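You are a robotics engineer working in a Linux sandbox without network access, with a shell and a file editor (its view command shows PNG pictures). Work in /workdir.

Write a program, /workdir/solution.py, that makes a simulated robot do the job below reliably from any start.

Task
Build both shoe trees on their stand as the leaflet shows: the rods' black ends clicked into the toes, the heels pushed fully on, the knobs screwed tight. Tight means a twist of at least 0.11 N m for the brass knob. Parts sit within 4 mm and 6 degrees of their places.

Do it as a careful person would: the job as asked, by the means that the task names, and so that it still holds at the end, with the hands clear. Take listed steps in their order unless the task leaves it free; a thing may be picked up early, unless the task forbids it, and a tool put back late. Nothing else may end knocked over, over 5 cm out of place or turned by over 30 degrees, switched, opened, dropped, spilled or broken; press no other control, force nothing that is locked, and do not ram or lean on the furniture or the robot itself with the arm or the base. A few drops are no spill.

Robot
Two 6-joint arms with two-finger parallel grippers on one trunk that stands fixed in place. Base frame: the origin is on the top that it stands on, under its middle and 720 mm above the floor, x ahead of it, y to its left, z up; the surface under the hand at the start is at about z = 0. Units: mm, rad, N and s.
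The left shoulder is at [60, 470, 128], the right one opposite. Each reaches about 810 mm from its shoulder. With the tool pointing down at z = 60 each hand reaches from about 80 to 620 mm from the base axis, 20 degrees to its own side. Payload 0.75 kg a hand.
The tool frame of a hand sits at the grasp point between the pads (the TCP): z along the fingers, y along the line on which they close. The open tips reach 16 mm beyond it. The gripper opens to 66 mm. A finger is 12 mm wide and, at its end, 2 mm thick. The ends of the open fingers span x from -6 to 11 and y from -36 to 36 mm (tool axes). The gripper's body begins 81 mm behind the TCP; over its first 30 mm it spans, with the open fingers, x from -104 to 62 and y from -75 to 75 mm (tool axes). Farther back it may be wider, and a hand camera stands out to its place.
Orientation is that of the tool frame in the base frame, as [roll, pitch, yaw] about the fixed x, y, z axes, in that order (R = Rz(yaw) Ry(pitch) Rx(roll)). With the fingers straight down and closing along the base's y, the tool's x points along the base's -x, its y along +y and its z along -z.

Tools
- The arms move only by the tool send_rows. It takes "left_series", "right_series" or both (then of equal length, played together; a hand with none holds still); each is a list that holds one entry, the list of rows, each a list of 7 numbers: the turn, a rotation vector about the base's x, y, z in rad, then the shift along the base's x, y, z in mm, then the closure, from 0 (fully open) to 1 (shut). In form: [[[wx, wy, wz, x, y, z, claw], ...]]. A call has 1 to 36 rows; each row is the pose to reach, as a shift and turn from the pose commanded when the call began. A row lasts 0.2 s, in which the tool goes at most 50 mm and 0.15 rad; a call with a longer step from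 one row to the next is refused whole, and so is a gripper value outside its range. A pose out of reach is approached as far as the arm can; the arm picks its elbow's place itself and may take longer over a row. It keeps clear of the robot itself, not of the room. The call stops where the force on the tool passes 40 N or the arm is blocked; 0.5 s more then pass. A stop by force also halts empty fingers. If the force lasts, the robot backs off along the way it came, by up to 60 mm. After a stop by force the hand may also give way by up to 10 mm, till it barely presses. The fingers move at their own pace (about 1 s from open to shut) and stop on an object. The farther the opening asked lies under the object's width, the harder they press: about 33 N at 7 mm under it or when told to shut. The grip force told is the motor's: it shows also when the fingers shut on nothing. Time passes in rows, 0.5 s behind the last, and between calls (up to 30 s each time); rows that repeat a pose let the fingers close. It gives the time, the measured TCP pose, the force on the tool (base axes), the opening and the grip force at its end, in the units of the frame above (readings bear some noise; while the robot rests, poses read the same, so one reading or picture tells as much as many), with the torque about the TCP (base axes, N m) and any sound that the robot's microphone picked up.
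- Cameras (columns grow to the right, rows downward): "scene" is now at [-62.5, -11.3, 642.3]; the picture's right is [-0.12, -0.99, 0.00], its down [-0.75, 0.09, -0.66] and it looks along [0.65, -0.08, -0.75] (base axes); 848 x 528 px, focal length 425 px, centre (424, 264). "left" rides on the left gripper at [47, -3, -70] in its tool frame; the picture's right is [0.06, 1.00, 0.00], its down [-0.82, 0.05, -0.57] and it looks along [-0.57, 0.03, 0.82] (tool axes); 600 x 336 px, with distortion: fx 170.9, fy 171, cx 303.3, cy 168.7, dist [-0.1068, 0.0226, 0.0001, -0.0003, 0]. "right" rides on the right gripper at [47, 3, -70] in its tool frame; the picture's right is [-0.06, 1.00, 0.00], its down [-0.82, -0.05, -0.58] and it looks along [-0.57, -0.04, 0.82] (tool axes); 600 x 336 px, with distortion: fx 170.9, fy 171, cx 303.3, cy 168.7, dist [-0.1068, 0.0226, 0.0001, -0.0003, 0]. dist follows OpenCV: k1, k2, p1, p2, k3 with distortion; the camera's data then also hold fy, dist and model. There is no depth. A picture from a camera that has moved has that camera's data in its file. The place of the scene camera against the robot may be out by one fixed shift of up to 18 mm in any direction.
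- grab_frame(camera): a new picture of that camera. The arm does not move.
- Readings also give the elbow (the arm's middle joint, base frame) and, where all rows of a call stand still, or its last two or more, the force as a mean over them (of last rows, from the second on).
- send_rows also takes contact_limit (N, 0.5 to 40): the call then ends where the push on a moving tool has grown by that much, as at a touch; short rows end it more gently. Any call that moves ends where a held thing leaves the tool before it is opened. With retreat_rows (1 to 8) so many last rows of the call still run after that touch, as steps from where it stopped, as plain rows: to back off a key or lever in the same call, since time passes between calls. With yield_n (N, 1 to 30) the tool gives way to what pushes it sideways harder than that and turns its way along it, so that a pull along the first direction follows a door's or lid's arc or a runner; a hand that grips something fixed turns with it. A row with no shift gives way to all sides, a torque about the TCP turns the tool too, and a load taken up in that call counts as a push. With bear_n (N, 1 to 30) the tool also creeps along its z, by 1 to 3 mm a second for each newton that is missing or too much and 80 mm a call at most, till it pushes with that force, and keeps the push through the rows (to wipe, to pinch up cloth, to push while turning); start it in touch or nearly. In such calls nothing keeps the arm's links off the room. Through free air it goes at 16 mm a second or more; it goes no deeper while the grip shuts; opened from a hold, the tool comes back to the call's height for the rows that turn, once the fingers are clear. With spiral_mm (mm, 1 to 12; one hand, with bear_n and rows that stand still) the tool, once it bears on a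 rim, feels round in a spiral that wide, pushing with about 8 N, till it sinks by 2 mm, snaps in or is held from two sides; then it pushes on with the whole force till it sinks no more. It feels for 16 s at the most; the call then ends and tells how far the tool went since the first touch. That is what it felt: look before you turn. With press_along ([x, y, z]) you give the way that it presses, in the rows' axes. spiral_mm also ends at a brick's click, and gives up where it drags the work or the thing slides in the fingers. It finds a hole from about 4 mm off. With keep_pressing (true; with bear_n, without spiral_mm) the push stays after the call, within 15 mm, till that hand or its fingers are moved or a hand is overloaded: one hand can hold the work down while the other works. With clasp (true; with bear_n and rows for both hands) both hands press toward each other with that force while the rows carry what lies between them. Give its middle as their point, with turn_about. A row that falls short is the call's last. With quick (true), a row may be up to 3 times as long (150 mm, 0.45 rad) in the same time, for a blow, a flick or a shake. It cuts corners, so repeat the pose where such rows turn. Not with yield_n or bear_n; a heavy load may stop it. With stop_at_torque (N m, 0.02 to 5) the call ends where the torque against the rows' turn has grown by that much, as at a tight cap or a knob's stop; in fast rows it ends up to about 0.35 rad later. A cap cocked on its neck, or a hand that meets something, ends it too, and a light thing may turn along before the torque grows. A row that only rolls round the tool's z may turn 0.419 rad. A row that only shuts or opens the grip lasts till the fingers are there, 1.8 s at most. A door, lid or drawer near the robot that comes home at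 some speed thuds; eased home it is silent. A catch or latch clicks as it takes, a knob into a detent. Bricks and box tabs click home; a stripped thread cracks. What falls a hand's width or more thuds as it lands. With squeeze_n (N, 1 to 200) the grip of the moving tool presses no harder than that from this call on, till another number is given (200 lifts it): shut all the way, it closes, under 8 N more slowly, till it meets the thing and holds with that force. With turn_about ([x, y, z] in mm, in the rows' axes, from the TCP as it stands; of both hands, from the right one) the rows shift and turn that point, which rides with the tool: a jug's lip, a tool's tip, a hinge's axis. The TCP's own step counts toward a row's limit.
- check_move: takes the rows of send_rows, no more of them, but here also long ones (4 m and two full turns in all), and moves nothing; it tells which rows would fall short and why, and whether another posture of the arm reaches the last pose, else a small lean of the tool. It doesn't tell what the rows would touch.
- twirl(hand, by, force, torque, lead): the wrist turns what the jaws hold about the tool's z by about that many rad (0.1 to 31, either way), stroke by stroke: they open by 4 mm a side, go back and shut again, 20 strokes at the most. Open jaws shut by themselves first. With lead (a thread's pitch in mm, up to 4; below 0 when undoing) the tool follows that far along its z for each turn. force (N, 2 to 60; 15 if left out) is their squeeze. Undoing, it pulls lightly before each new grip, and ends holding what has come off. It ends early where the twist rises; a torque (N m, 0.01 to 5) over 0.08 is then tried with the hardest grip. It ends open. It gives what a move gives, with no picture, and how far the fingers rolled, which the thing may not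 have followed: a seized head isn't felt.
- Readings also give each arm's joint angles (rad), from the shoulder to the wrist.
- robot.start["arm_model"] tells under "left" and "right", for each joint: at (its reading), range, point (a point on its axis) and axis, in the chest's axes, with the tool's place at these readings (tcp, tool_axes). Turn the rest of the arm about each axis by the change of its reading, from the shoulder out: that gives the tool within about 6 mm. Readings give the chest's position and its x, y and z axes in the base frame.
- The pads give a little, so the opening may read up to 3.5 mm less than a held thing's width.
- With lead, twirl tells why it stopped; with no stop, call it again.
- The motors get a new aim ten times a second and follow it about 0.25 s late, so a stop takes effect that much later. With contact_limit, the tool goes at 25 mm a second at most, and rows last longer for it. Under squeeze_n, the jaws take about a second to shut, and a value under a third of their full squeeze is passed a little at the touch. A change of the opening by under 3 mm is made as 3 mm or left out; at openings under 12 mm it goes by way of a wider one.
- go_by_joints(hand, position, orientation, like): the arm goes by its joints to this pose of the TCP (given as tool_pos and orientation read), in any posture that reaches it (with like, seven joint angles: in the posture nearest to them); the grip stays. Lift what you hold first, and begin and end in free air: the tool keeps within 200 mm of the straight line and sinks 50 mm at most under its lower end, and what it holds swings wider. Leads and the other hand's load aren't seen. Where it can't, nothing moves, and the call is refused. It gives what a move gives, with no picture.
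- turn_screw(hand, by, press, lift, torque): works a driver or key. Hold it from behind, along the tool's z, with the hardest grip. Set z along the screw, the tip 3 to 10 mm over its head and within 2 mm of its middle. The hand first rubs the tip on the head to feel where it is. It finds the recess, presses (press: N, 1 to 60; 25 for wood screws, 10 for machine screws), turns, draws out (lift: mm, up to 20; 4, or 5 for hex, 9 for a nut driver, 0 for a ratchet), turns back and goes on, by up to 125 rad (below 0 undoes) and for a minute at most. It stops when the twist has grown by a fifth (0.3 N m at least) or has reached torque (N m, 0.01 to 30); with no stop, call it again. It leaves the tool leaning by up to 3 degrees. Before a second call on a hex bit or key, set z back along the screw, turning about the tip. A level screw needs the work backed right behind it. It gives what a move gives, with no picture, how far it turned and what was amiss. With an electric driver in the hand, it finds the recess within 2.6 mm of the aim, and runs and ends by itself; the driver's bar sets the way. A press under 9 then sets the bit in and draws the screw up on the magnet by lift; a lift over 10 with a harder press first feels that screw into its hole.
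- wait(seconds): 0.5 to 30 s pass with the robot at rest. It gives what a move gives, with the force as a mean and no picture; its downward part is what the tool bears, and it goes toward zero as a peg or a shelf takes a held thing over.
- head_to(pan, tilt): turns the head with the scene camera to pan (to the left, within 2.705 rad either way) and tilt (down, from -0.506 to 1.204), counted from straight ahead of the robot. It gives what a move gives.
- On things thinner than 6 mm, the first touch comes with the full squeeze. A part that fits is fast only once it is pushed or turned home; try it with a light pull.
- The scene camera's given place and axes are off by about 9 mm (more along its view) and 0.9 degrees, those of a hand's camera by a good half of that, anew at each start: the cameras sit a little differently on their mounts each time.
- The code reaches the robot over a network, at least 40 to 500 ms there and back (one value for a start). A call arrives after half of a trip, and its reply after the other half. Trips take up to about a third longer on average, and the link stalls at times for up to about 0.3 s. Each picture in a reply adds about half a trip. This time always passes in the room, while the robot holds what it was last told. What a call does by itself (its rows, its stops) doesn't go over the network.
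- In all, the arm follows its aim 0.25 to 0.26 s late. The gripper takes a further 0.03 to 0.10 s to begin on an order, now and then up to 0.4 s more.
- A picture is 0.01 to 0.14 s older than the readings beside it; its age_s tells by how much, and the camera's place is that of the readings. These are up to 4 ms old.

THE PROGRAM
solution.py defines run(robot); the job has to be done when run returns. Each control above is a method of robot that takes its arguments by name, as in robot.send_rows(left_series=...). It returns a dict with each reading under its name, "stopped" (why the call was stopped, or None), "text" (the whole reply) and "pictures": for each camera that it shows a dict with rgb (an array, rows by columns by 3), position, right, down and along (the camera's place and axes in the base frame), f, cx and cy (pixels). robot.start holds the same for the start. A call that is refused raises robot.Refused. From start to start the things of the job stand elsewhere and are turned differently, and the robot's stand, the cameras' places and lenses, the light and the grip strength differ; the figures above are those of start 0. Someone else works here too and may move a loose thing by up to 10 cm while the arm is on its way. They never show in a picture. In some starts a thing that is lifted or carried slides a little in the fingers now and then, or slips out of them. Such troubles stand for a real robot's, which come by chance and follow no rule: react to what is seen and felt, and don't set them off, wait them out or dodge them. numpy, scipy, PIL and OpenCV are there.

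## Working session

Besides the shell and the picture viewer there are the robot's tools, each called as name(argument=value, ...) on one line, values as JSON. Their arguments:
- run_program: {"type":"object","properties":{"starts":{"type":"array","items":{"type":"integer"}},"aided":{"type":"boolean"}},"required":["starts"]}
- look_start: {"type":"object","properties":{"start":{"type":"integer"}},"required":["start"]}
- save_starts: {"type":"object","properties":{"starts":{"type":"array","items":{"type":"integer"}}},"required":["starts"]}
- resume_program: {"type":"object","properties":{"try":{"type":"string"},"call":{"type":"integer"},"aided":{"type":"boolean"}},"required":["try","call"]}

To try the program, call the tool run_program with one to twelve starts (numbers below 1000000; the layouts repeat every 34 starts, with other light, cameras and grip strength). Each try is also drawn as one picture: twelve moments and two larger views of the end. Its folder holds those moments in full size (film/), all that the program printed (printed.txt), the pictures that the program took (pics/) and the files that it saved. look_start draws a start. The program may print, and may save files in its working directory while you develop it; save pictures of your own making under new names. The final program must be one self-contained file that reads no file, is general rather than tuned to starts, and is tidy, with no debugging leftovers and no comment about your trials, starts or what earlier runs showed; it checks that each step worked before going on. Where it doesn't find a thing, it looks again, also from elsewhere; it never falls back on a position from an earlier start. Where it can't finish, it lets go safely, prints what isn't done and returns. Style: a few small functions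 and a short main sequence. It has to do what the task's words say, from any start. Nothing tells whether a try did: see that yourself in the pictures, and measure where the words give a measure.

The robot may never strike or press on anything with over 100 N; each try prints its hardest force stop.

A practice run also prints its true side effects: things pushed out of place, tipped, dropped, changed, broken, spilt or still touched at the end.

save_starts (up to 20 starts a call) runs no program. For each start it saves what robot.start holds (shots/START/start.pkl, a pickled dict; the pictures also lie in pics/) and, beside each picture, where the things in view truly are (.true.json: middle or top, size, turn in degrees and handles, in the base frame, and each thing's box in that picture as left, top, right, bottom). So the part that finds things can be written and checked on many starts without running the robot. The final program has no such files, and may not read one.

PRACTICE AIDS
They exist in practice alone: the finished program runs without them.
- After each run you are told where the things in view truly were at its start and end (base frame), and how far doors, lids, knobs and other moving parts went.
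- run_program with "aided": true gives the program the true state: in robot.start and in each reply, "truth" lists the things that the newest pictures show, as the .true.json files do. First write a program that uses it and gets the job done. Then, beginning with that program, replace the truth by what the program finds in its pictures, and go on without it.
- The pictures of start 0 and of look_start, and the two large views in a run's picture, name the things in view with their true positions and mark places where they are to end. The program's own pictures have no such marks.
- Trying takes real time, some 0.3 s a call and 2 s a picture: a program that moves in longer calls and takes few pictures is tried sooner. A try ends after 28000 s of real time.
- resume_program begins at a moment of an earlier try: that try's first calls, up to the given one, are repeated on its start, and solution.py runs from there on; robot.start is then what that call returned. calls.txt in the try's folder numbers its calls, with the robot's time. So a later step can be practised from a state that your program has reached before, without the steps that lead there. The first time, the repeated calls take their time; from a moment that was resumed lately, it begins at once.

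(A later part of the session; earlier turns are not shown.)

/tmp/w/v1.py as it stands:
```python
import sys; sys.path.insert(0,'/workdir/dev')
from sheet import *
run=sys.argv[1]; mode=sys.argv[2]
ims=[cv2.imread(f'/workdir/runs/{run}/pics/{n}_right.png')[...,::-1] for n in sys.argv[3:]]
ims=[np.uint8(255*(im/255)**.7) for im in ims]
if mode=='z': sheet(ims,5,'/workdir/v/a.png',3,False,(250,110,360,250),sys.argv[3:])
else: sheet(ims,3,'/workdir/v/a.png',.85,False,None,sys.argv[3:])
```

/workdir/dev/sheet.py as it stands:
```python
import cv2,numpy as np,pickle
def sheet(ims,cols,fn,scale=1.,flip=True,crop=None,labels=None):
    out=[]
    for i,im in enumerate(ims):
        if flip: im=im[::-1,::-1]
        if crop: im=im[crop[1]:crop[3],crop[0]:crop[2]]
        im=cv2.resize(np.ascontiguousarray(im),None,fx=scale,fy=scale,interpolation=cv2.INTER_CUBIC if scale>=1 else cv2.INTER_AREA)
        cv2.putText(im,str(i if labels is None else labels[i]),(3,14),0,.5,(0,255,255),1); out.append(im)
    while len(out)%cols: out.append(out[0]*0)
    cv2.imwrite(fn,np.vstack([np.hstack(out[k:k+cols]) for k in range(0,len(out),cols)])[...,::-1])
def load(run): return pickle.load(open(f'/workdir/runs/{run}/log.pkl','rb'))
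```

View /workdir/v/a.png

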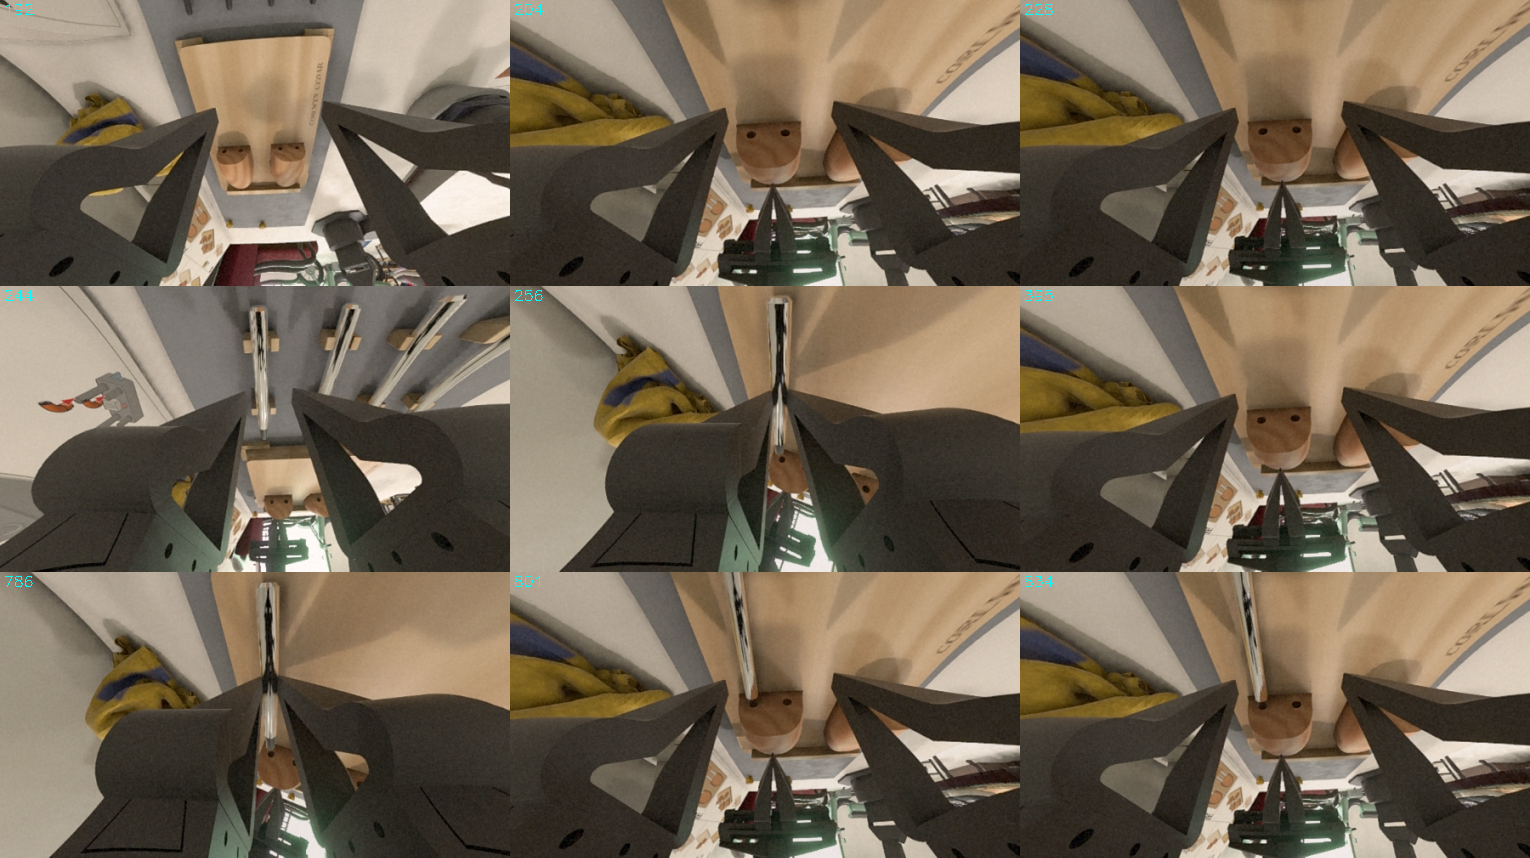

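View /workdir/v/b.png

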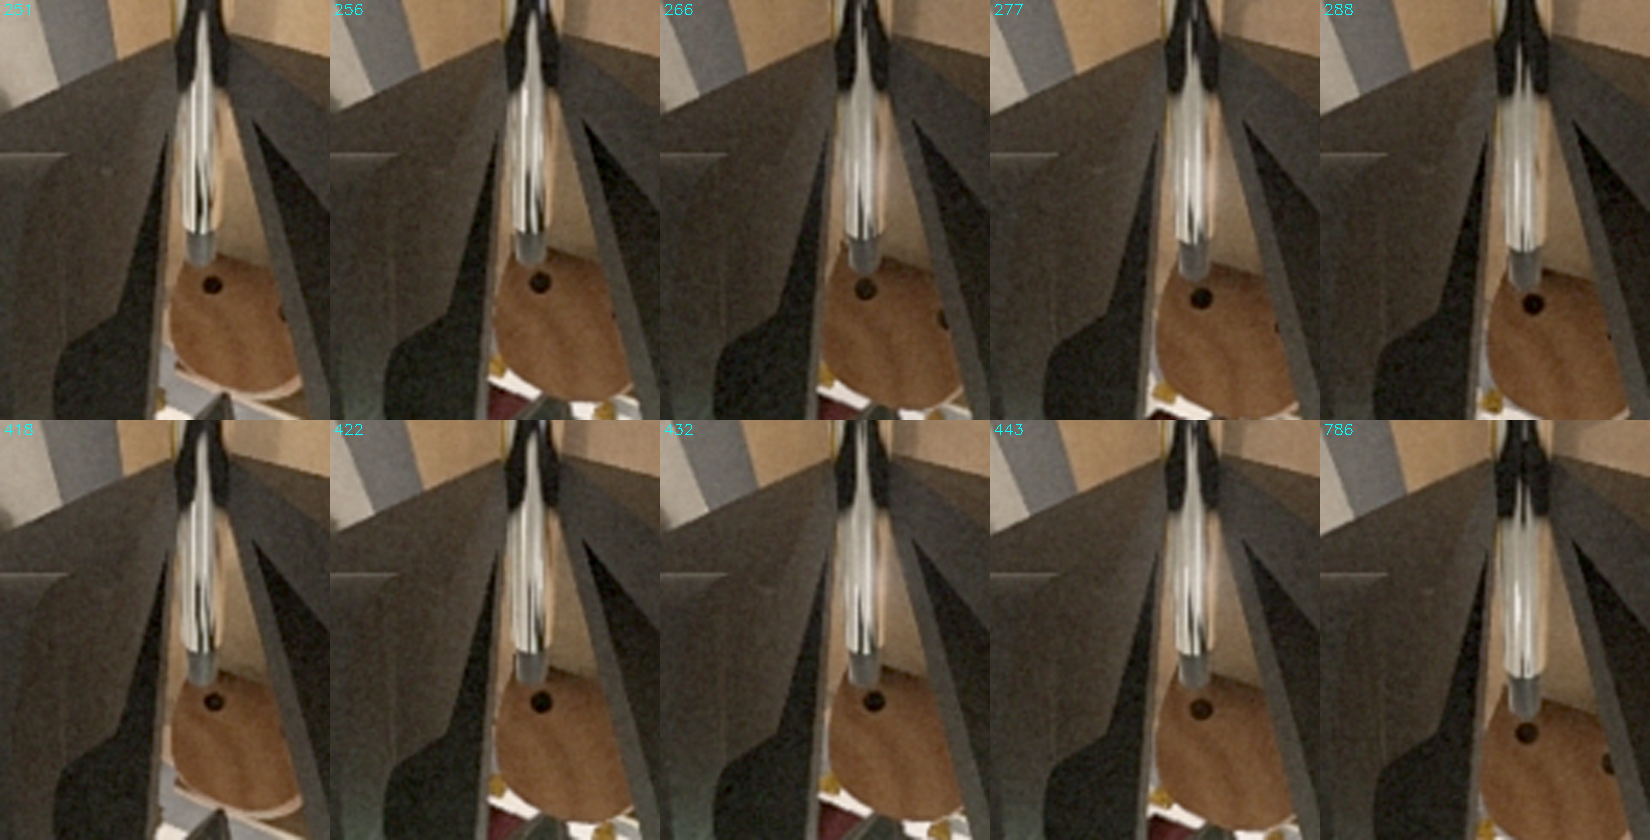

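```bash
cd /workdir; for r in 4081 4107; do echo $r; awk '$1>440{printf "%s ", ($4=="send_rows"?".":($4=="grab_frame"?"["$1"]":($4=="wait"?"":substr($4,1,2))))}' runs/030_start$r/calls.txt | cut -c1-2200; echo; ls runs/030_start$r/pics | grep png | tail -n +75 | sed 's/.png//;s/_right//' | tr '\n' ' ' | cut -c1-700; echo; done
```

```text
4081
. . . . . . . . ch . .  [453] . . . . . . . [461] ch . .  [466] ch . . . .  [473] .  [476] . . . .  [482] . .  [486] . . . . . . .  [495] . . .  [500] .  [503] . . .  [508] . . . . . . . . . . . . .  [523] . . . . . ch .  [532] . . . . . . . [540] ch . .  [545] ch ch ch ch ch ch ch ch ch ch ch ch ch ch ch ch ch ch ch ch ch ch ch ch ch ch ch ch ch . . . . . . . ch .  [585] . . . . . . . [593] ch . .  [598] ch ch ch ch ch ch ch ch ch ch ch ch ch ch ch ch ch ch ch ch ch ch ch ch ch ch ch ch ch ch ch ch ch ch ch ch ch ch ch . . . . . . . ch .  [648] . . . . . . . [656] ch . .  [661] ch ch ch ch ch ch ch ch ch ch ch ch ch ch ch ch ch ch ch ch ch ch ch ch ch ch ch ch ch ch . . . . . . . ch .  [702] . . . . . . . [710] ch . .  [715] ch ch ch ch ch ch ch ch ch ch ch ch ch ch ch ch ch ch ch ch ch ch ch ch ch ch ch ch ch ch ch ch ch ch ch ch . . . . . . . ch .  [762] . . . . . . . [770] ch . .  [775] ch ch ch ch ch ch ch ch ch ch ch ch ch ch ch ch ch ch ch ch ch ch ch ch ch ch ch . . . . . . . ch .  [813] . . . . . . . [821] ch . .  [826] ch ch ch ch ch ch ch ch ch ch ch ch ch ch ch ch ch ch ch ch ch ch ch ch ch ch ch ch ch . . . . . . . ch .  [866] . . . . . . . [874] ch . .  [879] ch ch ch ch ch ch ch ch ch ch ch ch ch ch ch ch ch ch ch ch ch ch ch ch ch ch ch ch ch ch ch ch ch ch ch ch . . . . . . . 

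439 446 449 457 461 475 500 508_scene 513 520 523 529 533 543 548 551 556 571 581 589_scene 594 635 643_scene 648 699 707_scene 712 753 762_scene 767 814 823_scene 828 866 875_scene 880 920 929_scene 934 

4107
. . . . . . . . . . . . . . . . ch . .  [461] . . . . . . . [469] ch . .  [474] ch . . . . . .  [483] .  [486] . . . . .  [493] . . . . . . . . . . ch .  [507] . . . . . . . [515] ch . .  [520] ch . . .  [526] ch . . . . .  [534] .  [537] . . .  [542] . .  [546] . . . . . . .  [555] . . .  [560] .  [563] . . . .  [569] . . . . . . . . . . . . .  [584] . . . . . ch .  [593] . . . . . . . [601] ch . .  [606] ch . . . .  [613] ch . . . .  [620] ch ch . . . . . .  [630] .  [633] . . .  [638] . . . . . .  [646] . . . . . . ch . . . .  [659] ch ch ch ch . . . . .  [670] .  [673] . . .  [678] . . . .  [684] . . . . . . ch . . . .  [697] ch . . . .  [704] .  [707] . . . .  [713] . . . . . . .  [722] . . . . . . ch ch . . .  [735] ch . . . . .  [743] .  [746] . . . . .  [753] . . . .  [759] . . . . . . . . . .  [771] . . . . . ch .  [780] . . . . . . . [788] ch .  [792] ch . . .  [798] .  [801] . . . .  [807] . .  [811] . . . . . . ch . .  [822] ch . . .  [828] .  [831] . . .  [836] . . .  [841] . . . . . . ch . . .  [853] . . . . . ch .  [862] . . . . . . . [870] ch .  [874] ch . . .  [880] . . . . . . . ch .  [891] . . . . . . . [899] ch .  [903] ch . . . .  [910] .  [913] . . .  [918] . .  [922] . . . . . . ch ch . .  [934] ch . . .  [940] .  [943] . . .  [948] . . . .  [954] . . . . . . ch . . .  [966] ch . . . .  [973] .  [976] . . .  [981] . . .  [986] . . . . . . ch .  [996] ch ch ch . . .  [1004] .  [1007] . . .  [1012] . .  [1016] . . . . . . . . . . . . ch .  [1032] . . . . . . . [1040] ch .  [1044] ch . . .  [1050] . . . . . . . ch .  [1061] . . . . . . . [1069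] ch .  [1073] ch . . .  [1079] .  [1082] . . . .  [1088] . . .  [1093] . . . . . . . .  [1103] . . . . . ch .  [1112] . . . . . . . [1120] ch .  [1124] ch . . .  [1130] .  [1133] . . .  [1138] .  [1141] . . . . . . ch .  [1151] ch . .  [1156] .  [1159] . . . . . . . . . . . 

157_left 160_left 165_left 177_left 178_scene 182_left 189_left 192_left 197_left 202_left 206_left 219_left 224 237 238_scene 243 250 253 260 265 280 298 299_scene 304 310 314 321 325 340 368 380 381_scene 386 393 396 404 408 423 442 443_scene 448 455 458 468 472 486 511 519_scene 524 533 536 543 558 566_scene 571 577 585 588 593 598 607 612 615 621 637 646 654_scene 659 666 673 684 687 692 700 714 725 728 733 739 753 760 763 769 779 792 800 803 810 817 829 838 847_scene 851 857 860 866 870 881 888 891 896 901 913 922 931_scene 935 941 952 960_scene 964 971 974 979 983 995 
```

```bash
cd /workdir; python /tmp/w/v1.py 030_start4107 f 659 666 673 684 700 714 725 739 753 769 779 817; cp v/a.png v/b.png; python /tmp/w/v1.py 030_start4081 f 594 648 712; ls runs/030_start4107/pics | grep png | tail -n 32 | tr '\n' ' '
```

```text
779_right.png 792_right.png 800_right.png 803_right.png 810_right.png 817_right.png 829_right.png 838_right.png 847_scene.png 851_right.png 857_right.png 860_right.png 866_right.png 870_right.png 881_right.png 888_right.png 891_right.png 896_right.png 901_right.png 913_right.png 922_right.png 931_scene.png 935_right.png 941_right.png 952_right.png 960_scene.png 964_right.png 971_right.png 974_right.png 979_right.png 983_right.png 995_right.png 
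```

View /workdir/v/b.png

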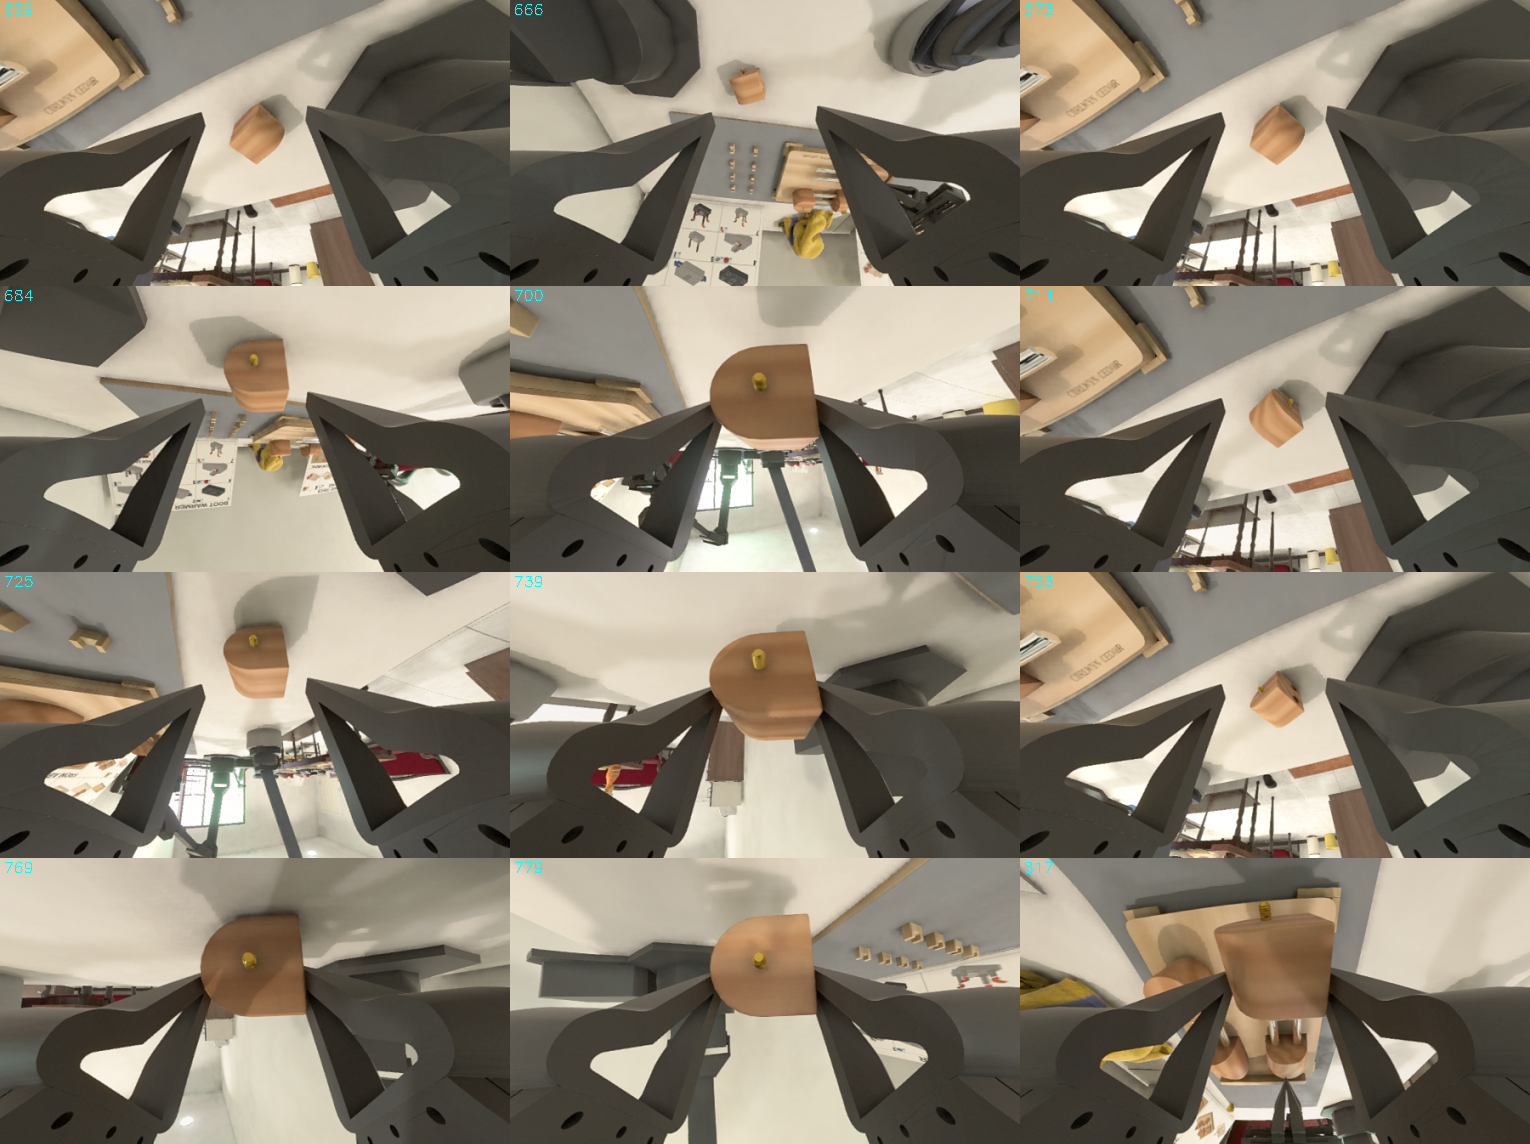

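View /workdir/v/a.png

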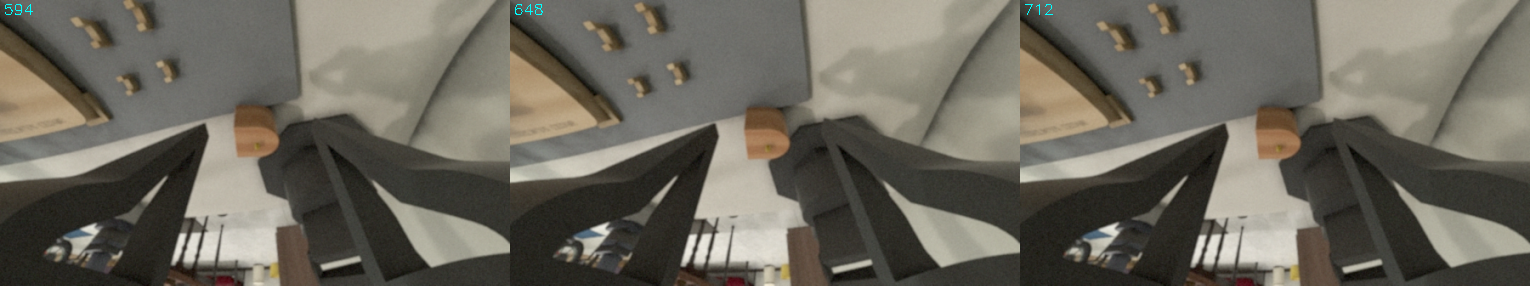

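```bash
cd /workdir; python /tmp/w/v1.py 030_start4107 f 829 838 851 866 881 896 913 935 952 964 979 995; cp v/a.png v/b.png; ls runs/030_start4098/pics | grep right.png | sed -n '13,24p' | tr '\n' ' '; python - <<'E'
import sys; sys.path.insert(0,'/workdir/dev')
from sheet import *
import glob
f=[f'/workdir/runs/030_start4099/pics/{n}_right.png' for n in (801,834,867)]+sorted(glob.glob('/workdir/runs/030_start4098/pics/*_right.png'))[19:24]
ims=[np.uint8(255*(cv2.imread(x)[...,::-1]/255)**.7) for x in f]
sheet(ims,4,'/workdir/v/a.png',3,False,(235,70,365,200),[x[-13:-10] for x in f])
E
```

```text
1002_right.png 1006_right.png 1018_right.png 1022_right.png 1027_right.png 1139_right.png 1142_right.png 1147_right.png 1150_right.png 1155_right.png 1165_right.png 1168_right.png 
```

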